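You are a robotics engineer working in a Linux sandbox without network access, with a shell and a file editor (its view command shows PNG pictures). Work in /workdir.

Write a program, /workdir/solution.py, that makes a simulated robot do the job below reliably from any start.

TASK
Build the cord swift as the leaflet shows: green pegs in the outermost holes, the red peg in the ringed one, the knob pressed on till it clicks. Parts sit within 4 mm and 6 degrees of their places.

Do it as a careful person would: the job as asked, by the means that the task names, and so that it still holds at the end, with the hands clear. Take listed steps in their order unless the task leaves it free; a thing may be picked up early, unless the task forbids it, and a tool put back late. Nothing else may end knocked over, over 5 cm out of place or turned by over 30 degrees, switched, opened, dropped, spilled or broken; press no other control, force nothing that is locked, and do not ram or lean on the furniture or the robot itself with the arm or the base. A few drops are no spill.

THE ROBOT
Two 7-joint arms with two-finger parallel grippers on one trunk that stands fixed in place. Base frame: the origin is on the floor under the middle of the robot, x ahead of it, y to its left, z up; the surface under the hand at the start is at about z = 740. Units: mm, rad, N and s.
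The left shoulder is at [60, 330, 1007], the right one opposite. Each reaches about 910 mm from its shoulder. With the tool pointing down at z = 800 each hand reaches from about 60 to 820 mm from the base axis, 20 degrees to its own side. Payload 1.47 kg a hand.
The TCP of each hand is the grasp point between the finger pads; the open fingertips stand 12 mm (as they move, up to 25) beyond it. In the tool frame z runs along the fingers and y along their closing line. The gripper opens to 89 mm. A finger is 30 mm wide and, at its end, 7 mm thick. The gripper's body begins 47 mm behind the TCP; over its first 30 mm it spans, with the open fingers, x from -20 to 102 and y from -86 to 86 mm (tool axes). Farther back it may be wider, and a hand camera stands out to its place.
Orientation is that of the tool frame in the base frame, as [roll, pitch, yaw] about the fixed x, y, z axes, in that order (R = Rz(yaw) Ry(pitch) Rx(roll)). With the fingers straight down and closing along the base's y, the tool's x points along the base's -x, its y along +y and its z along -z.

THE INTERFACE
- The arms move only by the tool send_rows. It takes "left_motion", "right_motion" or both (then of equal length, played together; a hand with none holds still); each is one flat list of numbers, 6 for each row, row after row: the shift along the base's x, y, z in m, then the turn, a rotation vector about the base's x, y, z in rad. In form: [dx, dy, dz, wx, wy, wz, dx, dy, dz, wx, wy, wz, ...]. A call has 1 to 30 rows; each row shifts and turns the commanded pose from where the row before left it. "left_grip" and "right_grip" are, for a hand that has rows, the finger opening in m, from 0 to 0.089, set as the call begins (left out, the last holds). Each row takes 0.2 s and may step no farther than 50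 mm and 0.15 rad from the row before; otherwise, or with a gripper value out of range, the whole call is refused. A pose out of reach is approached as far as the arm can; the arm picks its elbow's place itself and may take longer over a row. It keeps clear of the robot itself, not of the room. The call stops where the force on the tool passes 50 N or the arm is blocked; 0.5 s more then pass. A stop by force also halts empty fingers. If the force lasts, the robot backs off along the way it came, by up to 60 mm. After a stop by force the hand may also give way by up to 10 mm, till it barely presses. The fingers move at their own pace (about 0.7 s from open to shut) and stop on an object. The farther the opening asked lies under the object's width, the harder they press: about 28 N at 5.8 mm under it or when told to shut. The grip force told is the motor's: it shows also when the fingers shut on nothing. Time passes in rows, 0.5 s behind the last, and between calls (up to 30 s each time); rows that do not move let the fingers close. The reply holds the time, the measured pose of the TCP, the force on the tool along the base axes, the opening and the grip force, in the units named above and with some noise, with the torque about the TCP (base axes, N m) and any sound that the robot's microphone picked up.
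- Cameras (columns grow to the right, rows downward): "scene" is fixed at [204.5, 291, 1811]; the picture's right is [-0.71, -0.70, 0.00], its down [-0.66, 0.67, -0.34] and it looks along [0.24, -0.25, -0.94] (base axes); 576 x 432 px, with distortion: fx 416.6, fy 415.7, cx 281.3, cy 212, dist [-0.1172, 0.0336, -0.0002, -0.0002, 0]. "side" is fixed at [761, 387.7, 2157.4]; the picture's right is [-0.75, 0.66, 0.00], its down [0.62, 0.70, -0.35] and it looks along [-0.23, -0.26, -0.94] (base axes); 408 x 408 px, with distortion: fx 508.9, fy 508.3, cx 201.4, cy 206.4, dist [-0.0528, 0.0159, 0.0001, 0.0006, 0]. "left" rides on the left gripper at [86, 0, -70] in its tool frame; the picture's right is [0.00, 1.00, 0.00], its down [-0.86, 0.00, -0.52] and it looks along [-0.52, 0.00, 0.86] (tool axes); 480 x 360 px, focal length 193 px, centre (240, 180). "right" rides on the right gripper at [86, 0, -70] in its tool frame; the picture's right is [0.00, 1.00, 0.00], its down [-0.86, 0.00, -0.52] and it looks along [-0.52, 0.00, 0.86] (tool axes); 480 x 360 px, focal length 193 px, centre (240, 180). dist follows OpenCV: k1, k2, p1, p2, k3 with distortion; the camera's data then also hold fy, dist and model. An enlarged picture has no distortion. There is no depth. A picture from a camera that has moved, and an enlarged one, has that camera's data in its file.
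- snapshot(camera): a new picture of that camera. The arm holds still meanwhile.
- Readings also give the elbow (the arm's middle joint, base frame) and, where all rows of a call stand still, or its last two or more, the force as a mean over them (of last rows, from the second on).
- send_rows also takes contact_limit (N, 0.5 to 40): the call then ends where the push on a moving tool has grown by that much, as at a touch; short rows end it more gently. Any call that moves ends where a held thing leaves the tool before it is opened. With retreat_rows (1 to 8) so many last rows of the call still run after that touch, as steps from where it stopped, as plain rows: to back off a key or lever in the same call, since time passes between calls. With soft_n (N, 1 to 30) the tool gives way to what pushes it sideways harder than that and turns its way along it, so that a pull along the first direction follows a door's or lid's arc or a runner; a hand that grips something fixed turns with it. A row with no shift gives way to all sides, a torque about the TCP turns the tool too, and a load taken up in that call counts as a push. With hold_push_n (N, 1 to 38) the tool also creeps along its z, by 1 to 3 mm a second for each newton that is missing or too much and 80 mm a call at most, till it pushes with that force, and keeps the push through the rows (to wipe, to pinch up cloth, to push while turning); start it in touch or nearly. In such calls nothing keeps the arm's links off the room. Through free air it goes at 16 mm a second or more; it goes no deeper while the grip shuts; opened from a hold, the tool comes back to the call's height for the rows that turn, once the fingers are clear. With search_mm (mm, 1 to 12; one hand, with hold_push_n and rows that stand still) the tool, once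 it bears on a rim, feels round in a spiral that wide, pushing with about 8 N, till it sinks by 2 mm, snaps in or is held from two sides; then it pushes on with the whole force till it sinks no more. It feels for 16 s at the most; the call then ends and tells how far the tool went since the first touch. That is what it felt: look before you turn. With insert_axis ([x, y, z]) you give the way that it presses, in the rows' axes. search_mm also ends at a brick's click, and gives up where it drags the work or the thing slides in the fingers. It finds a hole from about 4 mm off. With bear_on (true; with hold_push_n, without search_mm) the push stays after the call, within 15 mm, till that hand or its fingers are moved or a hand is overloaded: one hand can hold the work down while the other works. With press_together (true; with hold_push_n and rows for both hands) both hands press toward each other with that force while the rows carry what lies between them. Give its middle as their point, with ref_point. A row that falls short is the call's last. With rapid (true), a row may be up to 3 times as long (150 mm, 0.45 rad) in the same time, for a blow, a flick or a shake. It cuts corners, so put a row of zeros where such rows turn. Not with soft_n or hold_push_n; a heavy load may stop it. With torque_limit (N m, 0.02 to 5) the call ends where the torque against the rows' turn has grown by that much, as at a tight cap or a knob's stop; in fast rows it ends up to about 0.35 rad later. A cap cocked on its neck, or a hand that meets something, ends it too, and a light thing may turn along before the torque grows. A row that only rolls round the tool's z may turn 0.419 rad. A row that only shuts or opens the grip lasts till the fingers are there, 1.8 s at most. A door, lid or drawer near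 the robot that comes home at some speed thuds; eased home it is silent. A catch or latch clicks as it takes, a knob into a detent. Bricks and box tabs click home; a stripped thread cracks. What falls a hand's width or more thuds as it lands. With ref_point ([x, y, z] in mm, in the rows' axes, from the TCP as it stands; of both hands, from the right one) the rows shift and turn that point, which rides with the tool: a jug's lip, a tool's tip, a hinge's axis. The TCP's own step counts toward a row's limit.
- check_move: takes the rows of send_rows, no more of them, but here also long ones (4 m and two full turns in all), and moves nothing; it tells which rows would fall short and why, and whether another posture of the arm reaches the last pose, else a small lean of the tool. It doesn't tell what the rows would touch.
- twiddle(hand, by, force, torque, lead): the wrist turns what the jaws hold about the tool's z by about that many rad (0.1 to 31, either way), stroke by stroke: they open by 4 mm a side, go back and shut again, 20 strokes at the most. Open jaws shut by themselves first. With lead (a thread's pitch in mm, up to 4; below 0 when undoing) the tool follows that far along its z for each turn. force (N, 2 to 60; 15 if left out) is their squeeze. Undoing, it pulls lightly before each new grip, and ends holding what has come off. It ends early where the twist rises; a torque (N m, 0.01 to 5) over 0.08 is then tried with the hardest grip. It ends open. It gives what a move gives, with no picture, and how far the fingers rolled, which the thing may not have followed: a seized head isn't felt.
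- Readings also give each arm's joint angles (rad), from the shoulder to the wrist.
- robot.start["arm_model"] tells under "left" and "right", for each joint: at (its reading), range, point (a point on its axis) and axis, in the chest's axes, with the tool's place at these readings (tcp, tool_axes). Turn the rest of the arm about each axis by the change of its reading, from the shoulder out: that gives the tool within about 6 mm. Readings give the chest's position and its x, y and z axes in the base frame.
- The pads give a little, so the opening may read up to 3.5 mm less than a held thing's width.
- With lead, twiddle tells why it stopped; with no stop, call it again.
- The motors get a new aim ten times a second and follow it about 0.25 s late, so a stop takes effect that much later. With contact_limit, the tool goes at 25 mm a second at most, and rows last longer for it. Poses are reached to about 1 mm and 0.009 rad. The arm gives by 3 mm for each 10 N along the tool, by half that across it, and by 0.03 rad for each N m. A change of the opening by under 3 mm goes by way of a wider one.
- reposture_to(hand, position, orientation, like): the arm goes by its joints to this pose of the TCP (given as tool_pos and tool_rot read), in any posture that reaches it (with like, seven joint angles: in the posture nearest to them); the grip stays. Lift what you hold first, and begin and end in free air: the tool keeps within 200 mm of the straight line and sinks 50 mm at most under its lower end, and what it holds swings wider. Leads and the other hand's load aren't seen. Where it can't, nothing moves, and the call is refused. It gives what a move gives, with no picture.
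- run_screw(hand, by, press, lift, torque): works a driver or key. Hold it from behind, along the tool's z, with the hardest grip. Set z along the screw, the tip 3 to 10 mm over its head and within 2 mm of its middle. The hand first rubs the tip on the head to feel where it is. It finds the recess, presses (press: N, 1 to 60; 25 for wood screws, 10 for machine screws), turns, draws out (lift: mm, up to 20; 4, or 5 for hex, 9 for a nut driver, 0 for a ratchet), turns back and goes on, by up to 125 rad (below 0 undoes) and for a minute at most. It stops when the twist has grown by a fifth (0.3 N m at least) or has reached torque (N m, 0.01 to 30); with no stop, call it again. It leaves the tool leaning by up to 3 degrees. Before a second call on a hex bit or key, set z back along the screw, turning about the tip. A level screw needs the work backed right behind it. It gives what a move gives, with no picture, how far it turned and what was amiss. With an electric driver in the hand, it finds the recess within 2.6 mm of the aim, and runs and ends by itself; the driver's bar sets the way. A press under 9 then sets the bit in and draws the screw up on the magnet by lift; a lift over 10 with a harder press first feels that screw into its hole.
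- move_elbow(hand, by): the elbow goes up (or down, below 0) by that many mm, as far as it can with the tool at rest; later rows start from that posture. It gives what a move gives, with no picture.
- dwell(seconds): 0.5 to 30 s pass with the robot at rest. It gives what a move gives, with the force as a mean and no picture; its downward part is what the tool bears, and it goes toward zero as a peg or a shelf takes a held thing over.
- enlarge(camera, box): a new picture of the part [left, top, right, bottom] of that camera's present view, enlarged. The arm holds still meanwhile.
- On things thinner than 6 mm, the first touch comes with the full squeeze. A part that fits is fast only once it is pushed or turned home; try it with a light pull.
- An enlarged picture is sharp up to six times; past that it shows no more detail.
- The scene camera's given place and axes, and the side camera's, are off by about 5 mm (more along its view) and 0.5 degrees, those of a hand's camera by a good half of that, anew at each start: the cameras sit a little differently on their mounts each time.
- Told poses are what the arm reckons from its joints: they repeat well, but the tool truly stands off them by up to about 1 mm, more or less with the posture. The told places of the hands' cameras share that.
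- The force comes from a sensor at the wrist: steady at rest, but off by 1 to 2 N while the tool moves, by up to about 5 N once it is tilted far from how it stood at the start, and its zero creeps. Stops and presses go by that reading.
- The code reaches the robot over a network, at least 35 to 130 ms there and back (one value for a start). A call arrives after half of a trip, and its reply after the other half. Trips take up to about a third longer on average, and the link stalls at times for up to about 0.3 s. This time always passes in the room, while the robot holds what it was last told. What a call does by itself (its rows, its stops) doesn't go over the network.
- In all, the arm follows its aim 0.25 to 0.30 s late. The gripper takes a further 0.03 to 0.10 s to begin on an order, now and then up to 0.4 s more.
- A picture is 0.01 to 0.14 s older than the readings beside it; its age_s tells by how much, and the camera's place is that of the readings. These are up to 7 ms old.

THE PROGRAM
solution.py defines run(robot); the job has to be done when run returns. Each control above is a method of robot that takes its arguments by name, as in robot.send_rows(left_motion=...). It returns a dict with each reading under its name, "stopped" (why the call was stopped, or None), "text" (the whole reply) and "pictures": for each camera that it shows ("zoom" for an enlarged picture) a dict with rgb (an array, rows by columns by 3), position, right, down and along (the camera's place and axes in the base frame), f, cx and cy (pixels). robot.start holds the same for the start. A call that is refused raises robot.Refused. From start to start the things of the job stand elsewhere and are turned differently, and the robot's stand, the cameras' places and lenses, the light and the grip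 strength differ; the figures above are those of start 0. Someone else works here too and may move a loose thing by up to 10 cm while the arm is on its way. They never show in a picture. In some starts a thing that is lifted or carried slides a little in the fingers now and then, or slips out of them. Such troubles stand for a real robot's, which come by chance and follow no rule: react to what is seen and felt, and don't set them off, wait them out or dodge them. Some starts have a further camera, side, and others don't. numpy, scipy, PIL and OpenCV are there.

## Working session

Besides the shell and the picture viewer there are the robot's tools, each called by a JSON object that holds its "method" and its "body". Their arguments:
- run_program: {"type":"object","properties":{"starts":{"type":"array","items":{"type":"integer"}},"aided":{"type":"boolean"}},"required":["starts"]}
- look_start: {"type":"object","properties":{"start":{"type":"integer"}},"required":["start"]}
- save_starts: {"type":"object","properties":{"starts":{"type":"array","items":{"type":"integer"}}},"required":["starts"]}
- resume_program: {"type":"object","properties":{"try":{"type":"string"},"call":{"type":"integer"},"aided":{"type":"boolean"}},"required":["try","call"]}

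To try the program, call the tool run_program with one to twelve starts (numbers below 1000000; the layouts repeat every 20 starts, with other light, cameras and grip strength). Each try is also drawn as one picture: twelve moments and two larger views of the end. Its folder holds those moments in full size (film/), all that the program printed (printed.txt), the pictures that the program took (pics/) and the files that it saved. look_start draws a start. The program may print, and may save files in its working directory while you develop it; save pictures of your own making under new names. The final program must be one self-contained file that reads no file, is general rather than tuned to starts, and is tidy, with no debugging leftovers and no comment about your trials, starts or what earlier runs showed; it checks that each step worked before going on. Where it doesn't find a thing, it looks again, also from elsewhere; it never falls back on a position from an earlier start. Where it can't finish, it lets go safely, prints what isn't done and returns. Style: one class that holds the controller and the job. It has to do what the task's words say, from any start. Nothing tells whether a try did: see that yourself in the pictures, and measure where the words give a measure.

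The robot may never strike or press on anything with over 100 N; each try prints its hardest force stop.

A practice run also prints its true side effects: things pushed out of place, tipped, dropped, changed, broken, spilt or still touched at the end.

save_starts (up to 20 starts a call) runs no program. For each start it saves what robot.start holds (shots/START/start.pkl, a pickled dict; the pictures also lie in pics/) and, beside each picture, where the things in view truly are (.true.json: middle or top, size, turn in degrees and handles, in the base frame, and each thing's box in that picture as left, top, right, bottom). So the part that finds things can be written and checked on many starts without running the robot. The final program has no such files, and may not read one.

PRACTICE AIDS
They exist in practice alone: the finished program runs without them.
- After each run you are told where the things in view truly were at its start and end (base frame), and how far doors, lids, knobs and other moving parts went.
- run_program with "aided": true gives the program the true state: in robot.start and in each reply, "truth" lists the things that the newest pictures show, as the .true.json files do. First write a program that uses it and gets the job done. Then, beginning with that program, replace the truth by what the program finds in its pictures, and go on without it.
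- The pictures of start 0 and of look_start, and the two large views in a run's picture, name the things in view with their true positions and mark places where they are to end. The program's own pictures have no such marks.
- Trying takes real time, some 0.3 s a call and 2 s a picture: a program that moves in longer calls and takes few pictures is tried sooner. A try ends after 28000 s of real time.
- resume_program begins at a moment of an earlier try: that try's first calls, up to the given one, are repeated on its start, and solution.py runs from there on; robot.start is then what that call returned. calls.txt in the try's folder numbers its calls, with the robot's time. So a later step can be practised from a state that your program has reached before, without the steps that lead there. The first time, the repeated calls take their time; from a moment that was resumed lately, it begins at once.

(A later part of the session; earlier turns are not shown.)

```bash
cd /workdir && sed -n 421,760p part4.py
```

```text
        peg_hand = min(SIDE, key=lambda hand: norm(self.pose["block"][:3, 3] - SHOULDER[hand]))
        farthest = norm((holes - SHOULDER[peg_hand])[..., :2], axis=-1).max(1)
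        keep = (np.maximum(*spans.values()) < 760) & (farthest < 800)
        costs = (sum(np.maximum(span - 600, 0) ** 2 for span in spans.values()) + np.maximum(farthest - 680, 0) ** 2)
        costs = costs / 5000 + 1.5 * (np.arange(len(sites)) > 0)
        sites, costs = sites[keep], costs[keep]
        feet, arms = (np.hstack([plan(name, sites @ local[name]) for name in STEPS if kind in name])
                      for kind in ("foot", "arm"))
        fixed = self.obstacles({name: self.pose[name] for name in ("leaflet", "block") if name in self.pose})[1:]
        gaps = [self.on_table(feet), clearances(arms, fixed).min(1)]
        costs += sum(np.where(gap < 20, np.inf, np.maximum(60 - gap, 0) ** 2 / 800) for gap in gaps)
        goals = self.goals(upright(z=TABLE))
        room = {name: self.elbow_room(name, upright(z=TABLE) @ inv(sites) @ self.pose[name], goals)
                for name in self.loose()}
        for name, gap in room.items():
            costs += np.where(gap < ROOM, 4 if SHAPES[name].is_round else 6, np.maximum(50 - gap, 0) ** 2 / 500)
        best = (np.inf, None)
        for i in np.argsort(costs)[:25]:
            if costs[i] < best[0]:
                cost = costs[i] + self.rehearse(sites[i], [name for name, gap in room.items() if gap[i] < ROOM])
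                best = min(best, (cost, sites[i]), key=lambda entry: entry[0])
        if best[1] is None:
            raise RuntimeError("there is no room to build")
        self.site = best[1]

    def rehearse(self, site, in_the_way):
        """What the grasps of all steps would cost at a site."""
        scene = {name: pose for name, pose in self.pose.items() if name not in in_the_way}
        total = 0.0
        for name, goal in self.goals(site).items():
            if name in scene and not np.allclose(scene[name], goal):
                grasp = self.choose_grasp(name, scene, goal)
                total += 0.3 * grasp.cost if grasp else 100 if name in IN_BLOCK else 8
            scene[name] = goal
        return total

    def free_spot(self, name, angle):
        """A place near by where a part, tipped by an angle, is out of the way, and from which it can be put on the
        swift."""
        form, goals = SHAPES[name], self.goals(self.site)
        yaws = np.arange(0, 2 * np.pi, np.pi / 6) if angle else [0] if form.is_round else np.arange(12) * np.pi / 12
        bases = spots(self.table, 30 if angle else 20, yaws)
        places = bases @ tipped(form, angle)
        rests = places if name in IN_BLOCK else bases
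        points = plan(name, places)
        others = clearances(points, self.obstacles(self.pose, without=name)[1:]).min(1)
        gap = np.minimum.reduce([others, self.elbow_room(name, places, goals) - 10, self.on_table(points) + 10])
        far = np.min([norm((bases[:, :3, 3] - shoulder)[:, :2], axis=-1) for shoulder in SHOULDER.values()], axis=0)
        costs = (np.where(gap < 22, np.inf, np.maximum(60 - gap, 0) ** 2 / 300) + np.maximum(far - 620, 0) ** 2 / 3000
                 + norm((bases - self.pose[name])[:, :3, 3], axis=-1) / 200)
        options = []
        for i in np.argsort(costs)[:min(np.isfinite(costs).sum(), 300)]:
            there = self.choose_grasp(name, self.pose, places[i])
            scene = {**self.pose, **before(name, goals), name: rests[i]}
            if there and (onward := self.choose_grasp(name, scene, goals[name])):
                options.append((costs[i] + 0.3 * (there.cost + onward.cost), i))
                if len(options) == 12:
                    break
        return places[min(options)[1]] if options else None

    # ------------------------------------------------------------ handling

    def grab(self, name, grasp):
        """Looks at a part from close by and shuts the fingers on it. Gives up if it lies the other way round."""
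        hand, form, pose = grasp.hand, SHAPES[name], self.pose[name]
        self.handled.add(name)
        goal = pose @ grasp.take
        standing = name in IN_BLOCK and not tipping(form, pose)
        self.travel(hand, raised(goal, max(HOVER, (900 - goal[2, 3]) * standing)), grasp.opening)
        views = self.look_closely(hand, apply(pose, box((0,), (0,), (form.size[2] / 2 * standing, form.size[2]))))
        poses = lookalikes(name, pose) if name in IN_BLOCK and not standing else [pose]
        part, share = max((self.fit(name, pose, views, 3, 0.7 if askew(form, pose) else FIXED) for pose in poses),
                          key=lambda fit: fit[1])
        if share < 0.5:
            raise RuntimeError(f"the {name} is not where it was")
        if part[:3, 2] @ pose[:3, 2] < 0:
            self.pose[name] = levelled(form, part)
            return False
        self.pose[name] = part
        self.aim = hand, goal
        goal[:3, :3] = (upright(yaw=wrap(tool_yaw(part @ grasp.take) - tool_yaw(goal))) @ goal)[:3, :3]
        goal[:3, 3] = (part @ grasp.take)[:3, 3]
        self.move(hand, drawn_back(goal, 45))
        for height in (8, 0):
            if self.feel(hand, drawn_back(goal, height), 4) > 3:
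                raise RuntimeError(f"the fingers met something over the {name}")
        self.grip(hand, 0)
        if not grasp.width - 5 < self.width(hand) < grasp.width + 3:
            self.grip(hand, grasp.opening)
            raise RuntimeError(f"the fingers did not get hold of the {name}")
        off = (inv(self.tool(hand)) @ goal)[:3, 3] * (1, 0, 1)
        self.held = SimpleNamespace(hand=hand, name=name, pose=frame(off) @ inv(grasp.take), width=self.width(hand),
                                    opening=grasp.opening, origin=self.pose.pop(name), depth=20 * standing)
        return True

    def look_at_load(self, target):
        """Finds how the held part sits in the fingers; returns the views, in which it now counts as a cover."""
        held, tool = self.held, self.tool(self.held.hand)
        form, pose = SHAPES[held.name], tool @ held.pose
        views = self.look_closely(held.hand, np.vstack([target, apply(pose, box((0,), (0,), (0, 20)))]))
        basis = tool @ frame((0, 0, 15), (0, np.arctan2(-tool[2, 0], -tool[2, 2]), 0))
        best = 0.4
        for slide, turn in [(0, 0.03), (2, 0.12), *((slide, 0.04) for slide in range(7, int(min(form.size[2], 40)), 7))]:
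            seen, share = fit_outline(form, drawn_back(tool, -slide) @ held.pose, basis, (2, 0.3, 2.5, 0.004, turn, 0.004), views, [])
            score = share - 0.003 * abs((seen - pose)[2, 3]) - 0.2 * norm(rotation_between(pose, seen))
            if score > best:
                best, held.pose = score, inv(tool) @ seen
        for view in views:
            view.covers.append((tool @ held.pose, form.solids))
        return views

    def press(self, goal):
        """Pushes the held part down onto its seat, which the tool reaches at the goal; tells whether it got there."""
        hand, clicks = self.held.hand, self.held.name == "knob"
        short = self.feel(hand, raised(goal, -3), 3.5) - 3
        for radius in (1.2, 2.2):
            if short > (5 if clicks else 2):
                self.wiggle(hand, radius, hold_push_n=4, insert_axis=[0, 0, -1])
                short = self.feel(hand, raised(goal, -3), 3.5) - 3
        if not clicks:
            return short < 4.5
        if short < 7 and not self.clicked:
            short = self.feel(hand, raised(goal, -4), 15) - 4
        return self.clicked or short < 0.5

    def slip_in(self, goal):
        """Lets the held peg into its hole with next to no push, which would tip the arms; tells whether it is in."""
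        hand = self.held.hand
        free = self.upthrust(hand)
        self.feel(hand, raised(goal, 4), 2.5, 2.5)
        for radius in (1.2, 2.2):
            if self.upthrust(hand) > free + 0.6:
                self.wiggle(hand, radius)
        return self.feel(hand, raised(goal, 1), 2.5, 1.5) < 2.5 and self.upthrust(hand) < free + 1.5

    def leave(self, place, support=None, lead=0):
        """Lifts the held part, carries it and sets it down. place is its pose on the support, or in the base frame;
        lead is how far it slides in there."""
        hand, name = self.held.hand, self.held.name

        def goal(height):
            return raised((self.pose[support] if support else np.eye(4)) @ place @ inv(self.held.pose), height)

        self.move(hand, raised(self.tool(hand), HOVER), 10)
        for _ in range(3):
            self.travel(hand, goal(lead + (40 if name in IN_BLOCK else 30)))
            views = self.look_at_load((goal(lead) @ self.held.pose)[:3, 3])
            if support:
                if self.track(support, views) < 0.45 and self.track(support, views, 10, 0.1) < 0.45:
                    raise RuntimeError(f"the {support} is not where it was")
                self.pose[support] = self.fit(support, self.pose[support], views, 0.8)[0]
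            if all(self.feel(hand, goal(lead + height), 3.5) < 4 for height in (12, 6, 1.5)) and (
                    self.seat(goal(0)) if lead else self.feel(hand, goal(-3), 3.5) < 9):
                self.let_go(goal(0) @ self.held.pose)
                return
            self.move(hand, raised(self.tool(hand), 15 + max((goal(lead) - self.tool(hand))[2, 3], 0)), 10)
        raise RuntimeError(f"the {name} does not go into its place")

    def seat(self, goal):
        on_arms = self.held.name in PEGS and (goal @ self.held.pose)[2, 3] > TABLE + 30
        return self.slip_in(goal) if on_arms else self.press(goal)

    def let_go(self, pose):
        """Opens the fingers and takes the hand away; makes sure that a part left upright has stayed at the pose."""
        held, self.held = self.held, None
        hand, name, form = held.hand, held.name, SHAPES[held.name]
        self.pose[name], tool = pose, self.tool(hand)
        if abs(tool[2, 1]) > 0.5:  # a bar on its edge: the upper finger tips it over as the hand draws back
            self.grip(hand, held.width + 5)
            self.move(hand, frame(tool[:3, 2] * (-50, -50, 0)) @ tool, 4)
        self.grip(hand, held.opening)
        self.move(hand, raised(self.tool(hand), HOVER), 12)
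        if lean(pose) > 0.2 or name == "knob" and self.clicked:
            return
        views = self.look_closely(hand, apply(pose, box((0,), (0,), (0, form.size[2]))))
        seen, share = self.fit(name, pose, views, 1.5, 2 if name in PEGS else FIXED)
        if share < 0.45 or abs((seen - pose)[2, 3]) > 4:
            raise RuntimeError(f"the {name} has not stayed where it was put")
        self.pose[name] = upright(*seen[:2, 3], pose[2, 3], heading(seen))

    def shift(self, name, spot):
        """Moves a part to a spot on the table. If it is left tipped there, it may roll or fall and is sought anew."""
        grasp = self.choose_grasp(name, self.pose, spot)
        if self.grab(name, grasp):
            self.leave(spot @ grasp.leave @ inv(grasp.take))
            if lean(spot) > 0.2:
                self.find_again(name, grasp.hand)
            else:
                self.handled.remove(name)

    def find_again(self, name, hand):
        self.park(hand)
        self.search(name, self.tour())

    def put_aside(self, name):
        """Moves a part to a free place, and rights it on the way as far as the wrist allows."""
        form, pose = SHAPES[name], self.pose[name]
        angle = abs(tipping(form, pose))
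        if name in IN_BLOCK:
            angles = [QUARTER]
        elif angle and form.is_round:
            angles = [max(angle - turn, 0.35) for turn in (1.65, 1.35, 1.05, 0.7, 0)]
        else:
            angles = [max(angle - ROLL, 0), angle]
        if not self.choose_grasp(name, self.pose, pose):
            self.rake(name)
            return
        for angle in angles:
            if (spot := self.free_spot(name, angle)) is not None:
                self.shift(name, spot)
                return
        raise RuntimeError(f"there is no free place for the {name}")

    def rake(self, name):
        """Rolls or drags a part that the fingers can't get round toward the open, under the shut fingertips."""
        form, pose, obstacles = SHAPES[name], self.pose[name], self.obstacles(self.pose, without=name)
        base, rod = stance(form, pose), name in IN_BLOCK
        top = apply(pose, form.corners)[:, 2].max() - base[2, 3] + finger_tip(0)
        offsets = np.linspace(-0.25, 0.25, 5) * form.size[2] if rod else [0]
        strokes = [(np.inf,) * 4]
        for way, gain in product((QUARTER, -QUARTER) if rod else np.arange(12) * np.pi / 6, (2, 5, 10, 17, 25)):
            shift = gain * upright(yaw=heading(base) + way)[:3, 0]
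            was, will = np.exp(-clearances(plan(name, np.array([pose, frame(shift) @ pose])), obstacles[1:]) / 40).sum(1)
            for x, end in product(offsets, (0, np.pi)) if will < was else ():
                start = base @ upright(x, 0, top, way) @ tool_pose((13 - gain, 0, 0), end)
                ends = np.array([start, frame(2 * shift) @ start])
                costs = grasp_costs(ends, 0, obstacles, self.failures).max(1) + 100 * (will - was) / was + abs(x) / 20
                strokes += [(cost, hand, start, 2 * shift) for cost, hand in zip(costs, SIDE)]
        cost, hand, start, stroke = min(strokes, key=lambda option: option[0])
        if not np.isfinite(cost):
            raise RuntimeError(f"the {name} lies out of the fingers' reach")
        self.handled.add(name)
        self.travel(hand, raised(start, HOVER), 0)
        if self.feel(hand, raised(start, 8), 3) > 3 or self.feel(hand, raised(start, -3), 2) > 7:
            raise RuntimeError(f"the fingers met something over the {name}")
        self.send(hand, line(hand, self.tool(hand), frame(stroke) @ self.tool(hand), 2.5), hold_push_n=3)
        self.move(hand, raised(self.tool(hand), HOVER), 12)
        self.find_again(name, hand)

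    def stand_clear(self):
        """Puts what is held back, or else sets it down where it is, and takes both hands away."""
        try:
            if self.held:
                self.leave(self.held.origin, lead=self.held.depth)
        except (RuntimeError, self.robot.Refused) as trouble:
            print(f"Trouble: {trouble}")
        if self.held:
            held, self.held = self.held, None
            self.feel(held.hand, raised(self.tool(held.hand), TABLE - self.tool(held.hand)[2, 3]), 3)
            self.grip(held.hand, held.opening)
        for hand in sorted(self.mount, key=lambda hand: self.tool(hand)[2, 3]):
            self.park(hand)

    # ------------------------------------------------------------ the job

    def to_do(self):
        """The steps that are left, up to one that has to be given up; of the pegs, each is given up by itself."""
        steps = []
        for name in STEPS:
            if name not in self.built and self.tries[name] < PATIENCE:
                steps.append(name)
            elif name not in self.built and name not in PEGS:
                break
        return steps

    def advance(self, name):
        """Puts a part on, or first moves one that is in the way or lies where it can't be taken from."""
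        self.tries[name] += 1
        for needed in (name, *["block"] * (self.site is None)):
            if needed not in self.pose:
                self.tries[name] += 2
                raise RuntimeError(f"the {needed} was not found")
        if self.site is None:
            self.choose_site()
        form, step, goals = SHAPES[name], STEPS[name], self.goals(self.site)
        standing = {part: goals[part] for part in [*self.built, name]}
        for part in sorted(self.loose(), key=lambda part: -self.pose[part][2, 3]):
            pose = self.pose[part]
            in_the_way = askew(SHAPES[part], pose) or self.elbow_room(part, pose, standing) < ROOM - 6
            if tipping(SHAPES[part], pose) or part != name and in_the_way:
                self.put_aside(part)
                return
        off = inv(goals[name]) @ self.pose[name]
        over_place = (norm(off[:2, 3]) < 5 and off[2, 3] < step.lead + 2 and lean(off) < 0.15
                      and (form.is_round or abs(off[1, 0]) < 0.1))
        if step.support == "site" and over_place:
            self.built.append(name)
        elif not (grasp := self.choose_grasp(name, self.pose, goals[name])):
            self.put_aside(name)
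        elif step.support == "site":
            self.shift(name, self.site)
        elif self.grab(name, grasp):
            if over_place and self.seat(raised(self.tool(grasp.hand), -off[2, 3])):
                self.let_go(goals[name] @ upright(yaw=heading(off)))
            else:
                self.leave(step.place @ grasp.leave @ inv(grasp.take), step.support, step.lead)
            self.built.append(name)

    def work(self):
        """Surveys the table and does the steps that are left; tells whether it found none."""
        for hand in SIDE:
            if hand not in self.mount:
                self.unfold(hand)
                self.calibrate(hand)
                self.park(hand)
        self.survey()
        finished = not self.to_do()
        while self.to_do():
            self.advance(self.to_do()[0])
        return finished

    def run(self):
        for rounds_left in reversed(range(ROUNDS)):
            try:
                self.stand_clear()
                if rounds_left < 2 or self.work():
                    break
            except Exception as trouble:
                print(f"Trouble: {trouble}")
                self.failures += [self.aim] if self.aim else []
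        missing = [name for name in STEPS if name not in self.built]
        print(f"Not put on: {', '.join(missing)}." if missing else "The swift is built.")


def run(robot):
    SwiftBuilder(robot).run()
```

```bash
cd /workdir && cat part1.py
```

```text
"""Builds the cord swift of the leaflet. Units: mm, rad, N. A pose is a 4 x 4 matrix in the base frame."""

from collections import Counter
from functools import cache, reduce
from itertools import product
from types import SimpleNamespace

import cv2
import numpy as np
from numpy.linalg import inv, norm
from scipy.ndimage import gaussian_filter1d
from scipy.spatial.transform import Rotation

QUARTER = np.pi / 2
TABLE = 740.0
SIDE = {"left": 1, "right": -1}
SHOULDER = {hand: np.array([60.0, 330.0 * side, 1007.0]) for hand, side in SIDE.items()}
PARK = {hand: np.array([370.0, 315.0 * side, 1220.0]) for hand, side in SIDE.items()}
PARKED_JOINTS = [0.05, -0.42, 0, 1.71, 0, 1.86, 0.05]
CAMERA = np.array([86.0, 0, -70])  # in the tool frame
OPEN = 89.0
HOVER = 60.0  # how high over a grasp the hand looks
ROOM = 28.0  # how far a loose part has to lie from the swift
ROLL = 0.87  # how far a bar is rolled to make it fall onto its next face
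PATIENCE = 12  # how many moves one step of the leaflet may take
ROUNDS = 30  # how often the table may be surveyed
FIXED = 1e-4  # the spread of what a fit is not to change


# ---------------------------------------------------------------- geometry

def wrap(angle):
    return (angle + np.pi) % (2 * np.pi) - np.pi


def frame(shift=(0, 0, 0), turn=(0, 0, 0)):
    """A pose, or a stack of poses, from a shift and a rotation vector."""
    pose = np.tile(np.eye(4), (*np.shape(turn)[:-1], 1, 1))
    pose[..., :3, :3] = Rotation.from_rotvec(turn).as_matrix()
    pose[..., :3, 3] = shift
    return pose


def upright(x=0, y=0, z=0, yaw=0):
    return frame((x, y, z), (0, 0, yaw))


def raised(pose, by):
    return upright(z=by) @ pose


def drawn_back(tool, by):
    """A tool pose moved upward within the plane of its fingers."""
    return frame(by * ((0, 0, 1) - tool[2, 1] * tool[:3, 1])) @ tool


def apply(pose, points):
    """Points in the frame of a pose, or of each of a stack of poses, as seen from outside."""
    return points @ np.swapaxes(pose[..., :3, :3], -1, -2) + pose[..., None, :3, 3]


def heading(pose):
    return np.arctan2(pose[1, 0], pose[0, 0])


def lean(pose):
    return np.arccos(np.clip(pose[2, 2], -1, 1))


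def rotation_between(a, b):
    return Rotation.from_matrix(b[:3, :3] @ a[:3, :3].T).as_rotvec()


def tool_pose(point, yaw=0.0, tilt=0.0):
    """The fingers point down and the camera stands out toward yaw; tilt swings the fingertips that way."""
    return upright(*point, yaw) @ frame(turn=(0, -tilt, 0)) @ np.diag([1.0, -1, -1, 1])


def tool_yaw(pose):
    return np.arctan2(pose[..., 0, 1], -pose[..., 1, 1])


def bearing(hand, pose):
    return np.arctan2(pose[..., 1, 3] - SHOULDER[hand][1], pose[..., 0, 3] - SHOULDER[hand][0])


def box(xs, ys, zs):
    return np.array(list(product(xs, ys, zs)), float)


def box_faces(solid):
    """The planes of the box round a solid, each as its outward normal and offset."""
    return np.c_[np.vstack([np.eye(3), -np.eye(3)]), np.r_[-solid.max(0), solid.min(0)]]


def box_skin(solid, spacing=13):
    """Points all over the box round a solid."""
    low, high = solid.min(0), solid.max(0)
    points = box(*[np.linspace(a, b, int((b - a) // spacing) + 2) for a, b in zip(low, high)])
    return points[((points == low) | (points == high)).any(1)]


def lathe(*profile, corners=32):
    """The corners of a round solid, from pairs of radius and height."""
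    angle = np.arange(corners) * 2 * np.pi / corners
    return np.vstack([np.c_[r * np.cos(angle), r * np.sin(angle), np.full(corners, z)] for r, z in profile])


# ---------------------------------------------------------------- the kit

def shape(solids, colour=None, lines=(), is_round=False):
    """A thing made of convex solids, with its origin in the middle of its underside."""
    corners = np.vstack(solids)
    size = np.ptp(corners, axis=0)
    return SimpleNamespace(solids=solids, colour=colour, lines=lines, is_round=is_round, size=size, corners=corners,
                           middle=upright(z=size[2] / 2), faces=box_faces(corners), skin=box_skin(corners),
                           rim=box_skin(corners * (1, 1, 0 if size[2] < 30 else 1), 30))


def ring(corners, facing, window=None):
    """The edge of a flat, level patch that faces up (1) or down (-1); it may show only through a window."""
    return SimpleNamespace(corners=corners, facing=facing, window=window)


def hole(x, top, bottom):
    """The rims of a chamfered hole, as seen from either end."""
    lines = []
    for near, far, way in ((top, bottom, 1), (bottom, top, -1)):
        outer, mouth, end = (lathe(rim) + (x, 0, 0) for rim in ((6.6, near), (5.4, near - 1.2 * way),
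                                                                 (5.4, far + 1.2 * way)))
        lines += [ring(outer, way), ring(mouth, way), ring(end, way, mouth)]
    return lines


def bar(length, width, height, colour, peg_holes=()):
    """A bar with a half-lap notch, which opens upward in the pale ones."""
    half, gap, sides = length / 2, width / 2 + 0.4, (-width / 2, width / 2)
    ends = (gap, half), (-half, -gap)
    notched, web = (1, (0, height / 2)) if colour == "pale" else (-1, (height / 2, height))
    lines = [ring(box(xs, sides, (height * (way > 0),)), way) for way in (1, -1)
             for xs in (ends if way == notched else [(-half, half)])]
    lines += hole(0, *web[::-1]) + [rim for x in np.outer(peg_holes, (1, -1)).flat for rim in hole(x, height, 0)[:2]]
    return shape([*(box(xs, sides, (0, height)) for xs in ends), box((-half, half), sides, web)], colour, lines)


def disc(radius, height, chamfer, colour):
    profile = (radius - chamfer, 0), (radius, chamfer), (radius, height - chamfer), (radius - chamfer, height)
    return shape([lathe(*profile)], colour, hole(0, height, 0), is_round=True)


def peg(length, colour):
    return shape([lathe((3.7, 0), (5, 1.3), (5, 26)), lathe((7, 26), (7, length - 3.5), (4.5, length))], colour,
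                 is_round=True)


def ball(radius, centre, colour):
    latitudes = np.linspace(-np.arcsin(centre / radius), np.pi / 2, 14)
    solid = lathe(*zip(radius * np.cos(latitudes), centre + radius * np.sin(latitudes)))
    form = shape([solid], colour, [ring(lathe((3.9, 0)), -1)], is_round=True)
    form.middle = upright(z=centre)
    return form


def wedge(depth, width, height, colour):
    """A stand whose front slopes up and away."""
    sides = (-width / 2, width / 2)
    form = shape([np.vstack([box((-depth / 2, depth / 2), sides, (0,)), box((depth / 2,), sides, (height,))])], colour)
    form.faces[2] = np.array([-height, 0, depth, -height * depth / 2]) / np.hypot(height, depth)
    return form


def open_fingers():
    """Pad, plate and rib of both wide-open fingers, in the tool frame."""
    arc = np.linspace(0, np.pi / 2, 5)
    solids = []
    for half, faces, tip, r in ((14, (44.35, 46.3), 10.3, 0.5), (16.4, (46.3, 51.4), 11.4, 3.4),
                                (8.6, (51, 58.2), 1.7, 3.1)):
        profile = [*zip(half - r + r * np.cos(arc), tip - r + r * np.sin(arc)), (half, -28)]
        slab = np.array([(s * x, y, z) for x, z in profile for s in (1, -1) for y in faces])
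        solids += [slab, slab * (1, -1, 1)]
    return shape(solids, "black")


GREEN_PEGS = [f"green peg {i}" for i in (1, 2, 3, 4)]
PEGS = [*GREEN_PEGS, "red peg"]
SHAPES = {
    "pale foot": bar(260, 40, 28, "pale"),
    "dark foot": bar(260, 40, 28, "dark"),
    "axle": shape([lathe((3.8, 0), (5, 1.2), (5, 73.8), (3.8, 75)), lathe((3.5, 75), (3.5, 86), (2.5, 87))],
                  "steel", [ring(lathe(rim), 1) for rim in ((5, 73.8), (2.5, 87))], is_round=True),
    "spacer": disc(25, 20, 2, "white"),
    "pale arm": bar(360, 32, 20, "pale", (80, 120, 160)),
    "dark arm": bar(360, 32, 20, "dark", (80, 120, 160)),
    "collar": disc(15, 10, 1.2, "yellow"),
    "knob": ball(16, 11, "yellow"),
    **{name: peg(110, "green") for name in GREEN_PEGS},
    "red peg": peg(60, "red"),
    "block": shape([box((-144, 144), (-25, 25), (0, 28))], "wood"),
    "leaflet": wedge(193, 420, 265, "white"),
}
RING = shape([lathe((14, 0), (14, 1))], "red")
# The leaflet's steps: what a part goes on, its place there, how far it slides in, and how high over its underside
# the fingertips end when they hold it.
STEPS = {
    name: SimpleNamespace(support=support, place=place, lead=lead, fingers=fingers)
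    for name, support, place, lead, fingers in (
        ("pale foot", "site", upright(), 0, 4),
        ("dark foot", "pale foot", upright(yaw=np.pi / 2), 28, 4),
        ("axle", "dark foot", upright(z=3), 25, 47),
        ("spacer", "dark foot", upright(z=28), 63, 3),
        ("pale arm", "dark foot", upright(z=48, yaw=-np.pi / 2), 43, 3),
        ("dark arm", "pale arm", upright(yaw=np.pi / 2), 43, 3),
        ("collar", "dark arm", upright(z=20), 23, 1.5),
        ("knob", "dark arm", upright(z=32), 11, 2),
        (GREEN_PEGS[0], "pale arm", upright(160, 0, 6), 14, 80),
        (GREEN_PEGS[1], "pale arm", upright(-160, 0, 6), 14, 80),
        (GREEN_PEGS[2], "dark arm", upright(160, 0, 6), 14, 80),
        (GREEN_PEGS[3], "dark arm", upright(-160, 0, 6), 14, 80),
        ("red peg", "dark arm", upright(80, 0, 6), 14, 33),
    )
}
# Where along the block its pegs stand.
IN_BLOCK = dict(zip([*GREEN_PEGS[:2], "red peg", *GREEN_PEGS[2:], "axle"], range(-120, 121, 48)))
# Colours against the table's: ranges of log(red / blue), log(red / green) and log(brightness).
COLOURS = {
    "table": ((-0.3, 0.1), (-0.06, 0.06), (-0.9, 0.35)),
    "pale": ((0.52, 1.0), (0.2, 0.42), (0.15, 2)),
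    "dark": ((0.45, 1.0), (0.3, 0.55), (-0.8, 0.05)),
    "wood": ((0.55, 1.1), (0.25, 0.5), (-0.3, 2)),
    "white": ((0.15, 0.48), (0.07, 0.25), (0.35, 2)),
    "yellow": ((1.0, 3), (0.15, 0.5), (-0.6, 2)),
    "green": ((0.1, 0.7), (-0.6, -0.07), (-1, 1)),
    "red": ((0.7, 3), (0.62, 3), (-1, 1)),
}
# How red, green and blue change outward over the edge of a colour that stands out from all others.
CONTRAST = {"black": (0.13, 0.13, 0.13), "green": (0.4, -0.8, 0.4), "red": (-0.7, 0.5, 0.2),
            "yellow": (-0.3, -0.3, 0.6)}


def finger_tip(width):
    """How far the fingertips stand beyond the TCP at an opening."""
    return np.sqrt(55**2 - (width / 2 - 9) ** 2) - 30


def gripper_solids(width):
    """Boxes round the fingers, their links and the gripper's body, in the tool frame."""
    half, tip = width / 2, finger_tip(width)
    side = [box((-17, 17), (half - 0.5, half + 7.5), (tip - 42, tip - 2.5)),
            box((-14, 14), (half - 0.5, half + 7.5), (tip - 3, tip + 0.3)),
            box((-10, 10), (half, half + 15), (tip - 60, tip - 8)),
            box((-10, 10), (half - 8, half + 34), (tip - 75, tip - 42)),
            box((-8, 8), (half, half + 53), (tip - 90, tip - 60))]
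    return side + [b * (1, -1, 1) for b in side] + [box((-27, 27), (-52, 52), (-110, -47))]


# ---------------------------------------------------------------- fitting outlines to pictures

def project(view, points):
    seen = apply(inv(view.pose), points)
    depth = np.maximum(seen[..., 2], 1.0)
    return view.centre + view.focal * seen[..., :2] / depth[..., None], depth


def hull(view, solid, pose):
    """The corners of a solid that make up its outline, and their places in the picture."""
    pixels = project(view, apply(pose, solid))[0]
    order = cv2.convexHull(pixels.astype(np.float32), returnPoints=False).ravel()
    return solid[order], pixels[order]


def within(polygon, pixels):
    normal = (np.roll(polygon, -1, axis=0) - polygon)[:, ::-1] * (1, -1)
    return (pixels @ normal.T - (polygon * normal).sum(1)).max(1) < 0


def hidden(view, points, covers):
    """Which points lie in or behind the boxes round the covers, a list of poses with their solids."""
    found = np.zeros(len(points), bool)
    for pose, solids in covers:
        start, eye = apply(inv(pose), points), apply(inv(pose), view.pose[None, :3, 3])
        ray = eye - start + 1e-6
        for solid in solids:
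            a, b = (solid.min(0) - start) / ray, (solid.max(0) - start) / ray
            enter, leave = np.minimum(a, b).max(1), np.maximum(a, b).min(1)
            found |= (leave > np.maximum(enter, 2.5 / norm(ray, axis=1))) & (enter < 1)
    return found


def trace(view, solid, pose, spacing):
    """Points along the outline of a convex solid, their places in the picture and their outward normals there."""
    corners, pixels = hull(view, solid, pose)
    edge = np.roll(pixels, -1, axis=0) - pixels
    length = norm(edge, axis=1) + 1e-9
    ends = np.cumsum(length)
    at = np.linspace(0, ends[-1], int(np.clip(ends[-1] / spacing, 12, 1500)), endpoint=False)
    i = np.searchsorted(ends, at, side="right")
    rest = ((ends[i] - at) / length[i])[:, None]
    points = apply(pose, corners[i] * rest + np.roll(corners, -1, axis=0)[i] * (1 - rest))
    return points, project(view, points)[0], edge[i, ::-1] * (1, -1) / length[i, None]


def outline(view, form, pose, covers):
    """Visible points of a shape's outline and hole rims, their outward normals in the picture, and which are rims."""
    polygons = [hull(view, solid, pose)[1] for solid in form.solids]
    found = []
    for solid in form.solids:
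        points, pixels, normals = trace(view, solid, pose, 5)
        keep = ~np.any([within(polygon, pixels + 1.5 * normals) for polygon in polygons], axis=0)
        found.append(np.c_[points, pixels, normals, np.zeros(len(keep))][keep])
    eye = (inv(pose) @ view.pose)[:3, 3]
    for edge in form.lines:
        if (eye[2] - edge.corners[0, 2]) * edge.facing > 0.3 * norm(eye - edge.corners, axis=1).min():
            points, pixels, normals = trace(view, edge.corners, pose, 5)
            keep = ~hidden(view, points + 1.5 * edge.facing * pose[:3, 2], [(pose, form.solids)])
            if edge.window is not None:
                keep = within(hull(view, edge.window, pose)[1], pixels + 2 * normals)
            found.append(np.c_[points, pixels, normals, np.ones(len(keep))][keep])
    points, pixels, normals, on_rim = np.split(np.vstack(found), (3, 5, 7), axis=1)
    keep = ((pixels > 4) & (pixels < np.array(view.rgb.shape[1::-1]) - 5)).all(1)
    keep[keep] = ~hidden(view, points[keep], covers + view.covers)
    return points[keep], normals[keep], on_rim[keep, 0] > 0


def edge_strength(slope, mean, kind):
    """From 0 to 1, how much of an edge of that kind there is where the colour has this slope and this mean."""
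    change = slope / (mean + 6)
    if kind in CONTRAST:
        strength = np.maximum(change @ np.float32(CONTRAST[kind]), 0)
    else:
        r, g, b = np.moveaxis(change, -1, 0)
        strength = np.hypot(np.hypot(r - b, r - g) / 2, (r + g + b) * (0.1 if kind == "steel" else 0.027))
    return strength / (strength + 0.08)


def edge_maps(rgb, kind, blur):
    """The blurred edge strength at every pixel, for each of 16 directions."""
    image, mean = (cv2.GaussianBlur(rgb, (0, 0), sigma) for sigma in (0.8, 3))
    across, down = cv2.Sobel(image, -1, 1, 0) / 4, cv2.Sobel(image, -1, 0, 1) / 4
    return np.array([cv2.GaussianBlur(edge_strength(across * cos + down * sin, mean, kind), (0, 0), blur)
                     for cos, sin, _ in np.float32(lathe((1, 0), corners=16))])


def sight(view, form, pose, basis, covers):
    """A shape's outline in a view, and how many pixels each point moves as the shape moves in the basis."""
    points, normal, rim = outline(view, form, pose, covers)
    pixels, depth = project(view, points)
    pull = np.dstack([np.broadcast_to(np.eye(2) * view.focal, (len(points), 2, 2)), view.centre - pixels])
    pull = pull / depth[:, None, None] @ view.pose[:3, :3].T @ basis[:3, :3]
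    flow = np.dstack([pull, np.cross(apply(inv(basis), points)[:, None], pull)])
    kind = form.colour if form.colour in (*CONTRAST, "steel") else "any"
    return SimpleNamespace(view=view, pixels=pixels, normal=normal, rim=rim, flow=flow, scale=view.focal / depth,
                           outward=np.einsum("ni,nij->nj", normal, flow), kinds=((kind, ~rim), ("steel", rim)))


def outline_scores(seen, moves, blur):
    """For each of the moves, how much edge lies under the outline."""
    score = np.zeros(len(moves))
    stride = 1 + len(seen.pixels) // 200
    for kind, which in seen.kinds:
        i = np.flatnonzero(which)[::stride]
        if len(i):
            way = np.rint(np.arctan2(seen.normal[i, 1], seen.normal[i, 0]) * 8 / np.pi).astype(int) % 16
            u, v = (np.rint(seen.pixels[i, k] + moves @ seen.flow[i, k].T).astype(np.int32).clip(0, size - 1)
                    for k, size in enumerate(seen.view.rgb.shape[1::-1]))
            left, top = max(u.min() - 12, 0), max(v.min() - 12, 0)
            maps = edge_maps(seen.view.rgb[top:v.max() + 13, left:u.max() + 13], kind, blur)
            score += maps[way, v - top, u - left].sum(1) * stride
    return score


def nearest_edges(seen, window):
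    """For each outline point, how far out along its normal the picture's edge lies, and how strong that is."""
    offsets = np.arange(-window - 4, window + 4.1, 0.5)
    line = seen.pixels[:, None] + offsets[:, None] * seen.normal[:, None]
    tangent = seen.normal[:, None, ::-1] * (1, -1)
    rgb = np.mean([cv2.remap(seen.view.rgb, (line + k * tangent).astype(np.float32), None, cv2.INTER_LINEAR,
                             borderMode=cv2.BORDER_REPLICATE) for k in (-1.3, 0, 1.3)], axis=0)
    slope, mean = 4 * gaussian_filter1d(rgb, 1.6, axis=1, order=1), gaussian_filter1d(rgb, 6, axis=1)
    s = np.zeros(rgb.shape[:2])
    for kind, which in seen.kinds:
        s[which] = edge_strength(slope[which], mean[which], kind)
    peak = (s >= np.roll(s, 1, 1)) & (s >= np.roll(s, -1, 1)) & (s > 0.17) & (np.abs(offsets) <= window)
    k = np.argmax(peak * s * (1 - 0.3 * (offsets / window) ** 2), axis=1)
    rows = np.arange(len(k))
    before, at, after = s[rows, k - 1], s[rows, k], s[rows, k + 1]
    found = peak[rows, k]
    return (offsets[k] + 0.25 * (after - before) / np.maximum(2 * at - before - after, 1e-6)) * found, at * found


def fit_outline(form, pose, basis, sigma, views, covers):
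    """Moves a pose till the shape's outline lies on the pictures' edges; sigma is how far it may be off, as a shift
    and a turn in the basis. Returns the pose and the share of the visible outline that found an edge."""
    sigma = np.asarray(sigma, float)
    move = np.zeros(6)

    def moved():
        return basis @ frame(move[:3], move[3:]) @ inv(basis) @ pose

    def sights():
        found = [sight(view, form, moved(), basis @ frame(move[:3]), covers) for view in views]
        return [seen for seen in found if len(seen.pixels) >= 8]

    span, step = 2.5 * sigma, np.inf
    while step > 2:
        if not (seen := sights()):
            return pose, 0.0
        gain = np.max([np.percentile(np.abs(s.outward), 85, axis=0) for s in seen], axis=0) + 1e-6
        step = 1.5
        while np.prod(2 * np.rint(span * gain / step) + 1) > 8000:
            step *= 1.15
        axes = [np.arange(-n, n + 1) * step / g for n, g in zip(np.rint(span * gain / step), gain)]
        grid = np.stack(np.meshgrid(*axes), -1).reshape(-1, 6)
        score = sum(outline_scores(s, grid, 0.5 * step) for s in seen)
        move += grid[np.argmax(score * (1 - 0.008 * (((move + grid) / sigma) ** 2).sum(1)))]
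        span = np.minimum(0.7 * span, 1.5 * step / gain)
    # Two further unknowns take up how far blur and chamfers shift all outer edges and all rims.
    prior = np.r_[sigma, 0.3, 0.3] ** -2
    for window in (4.0, 3.0, 3.0, 2.5, 2.5):
        if not (seen := sights()):
            return pose, 0.0
        shift, strength = map(np.concatenate, zip(*[nearest_edges(s, window) for s in seen]))
        slopes = np.vstack([np.c_[s.outward, ~s.rim, s.rim] for s in seen])
        noise = np.concatenate([0.4 + 0.08 * s.scale for s in seen])
        change = np.zeros(8)
        for _ in range(4):
            miss = (shift - slopes @ change) / noise
            weight = strength / (1 + miss**2 / window) ** 2 / noise**2 * min(1, 120 / len(miss))
            change = np.linalg.solve(slopes.T @ (slopes * weight[:, None]) + np.diag(prior),
                                     slopes.T @ (weight * shift) - prior * np.r_[move, 0, 0])
        move += change[:6]
    return moved(), float(np.mean((strength > 0) & (np.abs(miss) < 2)))
```

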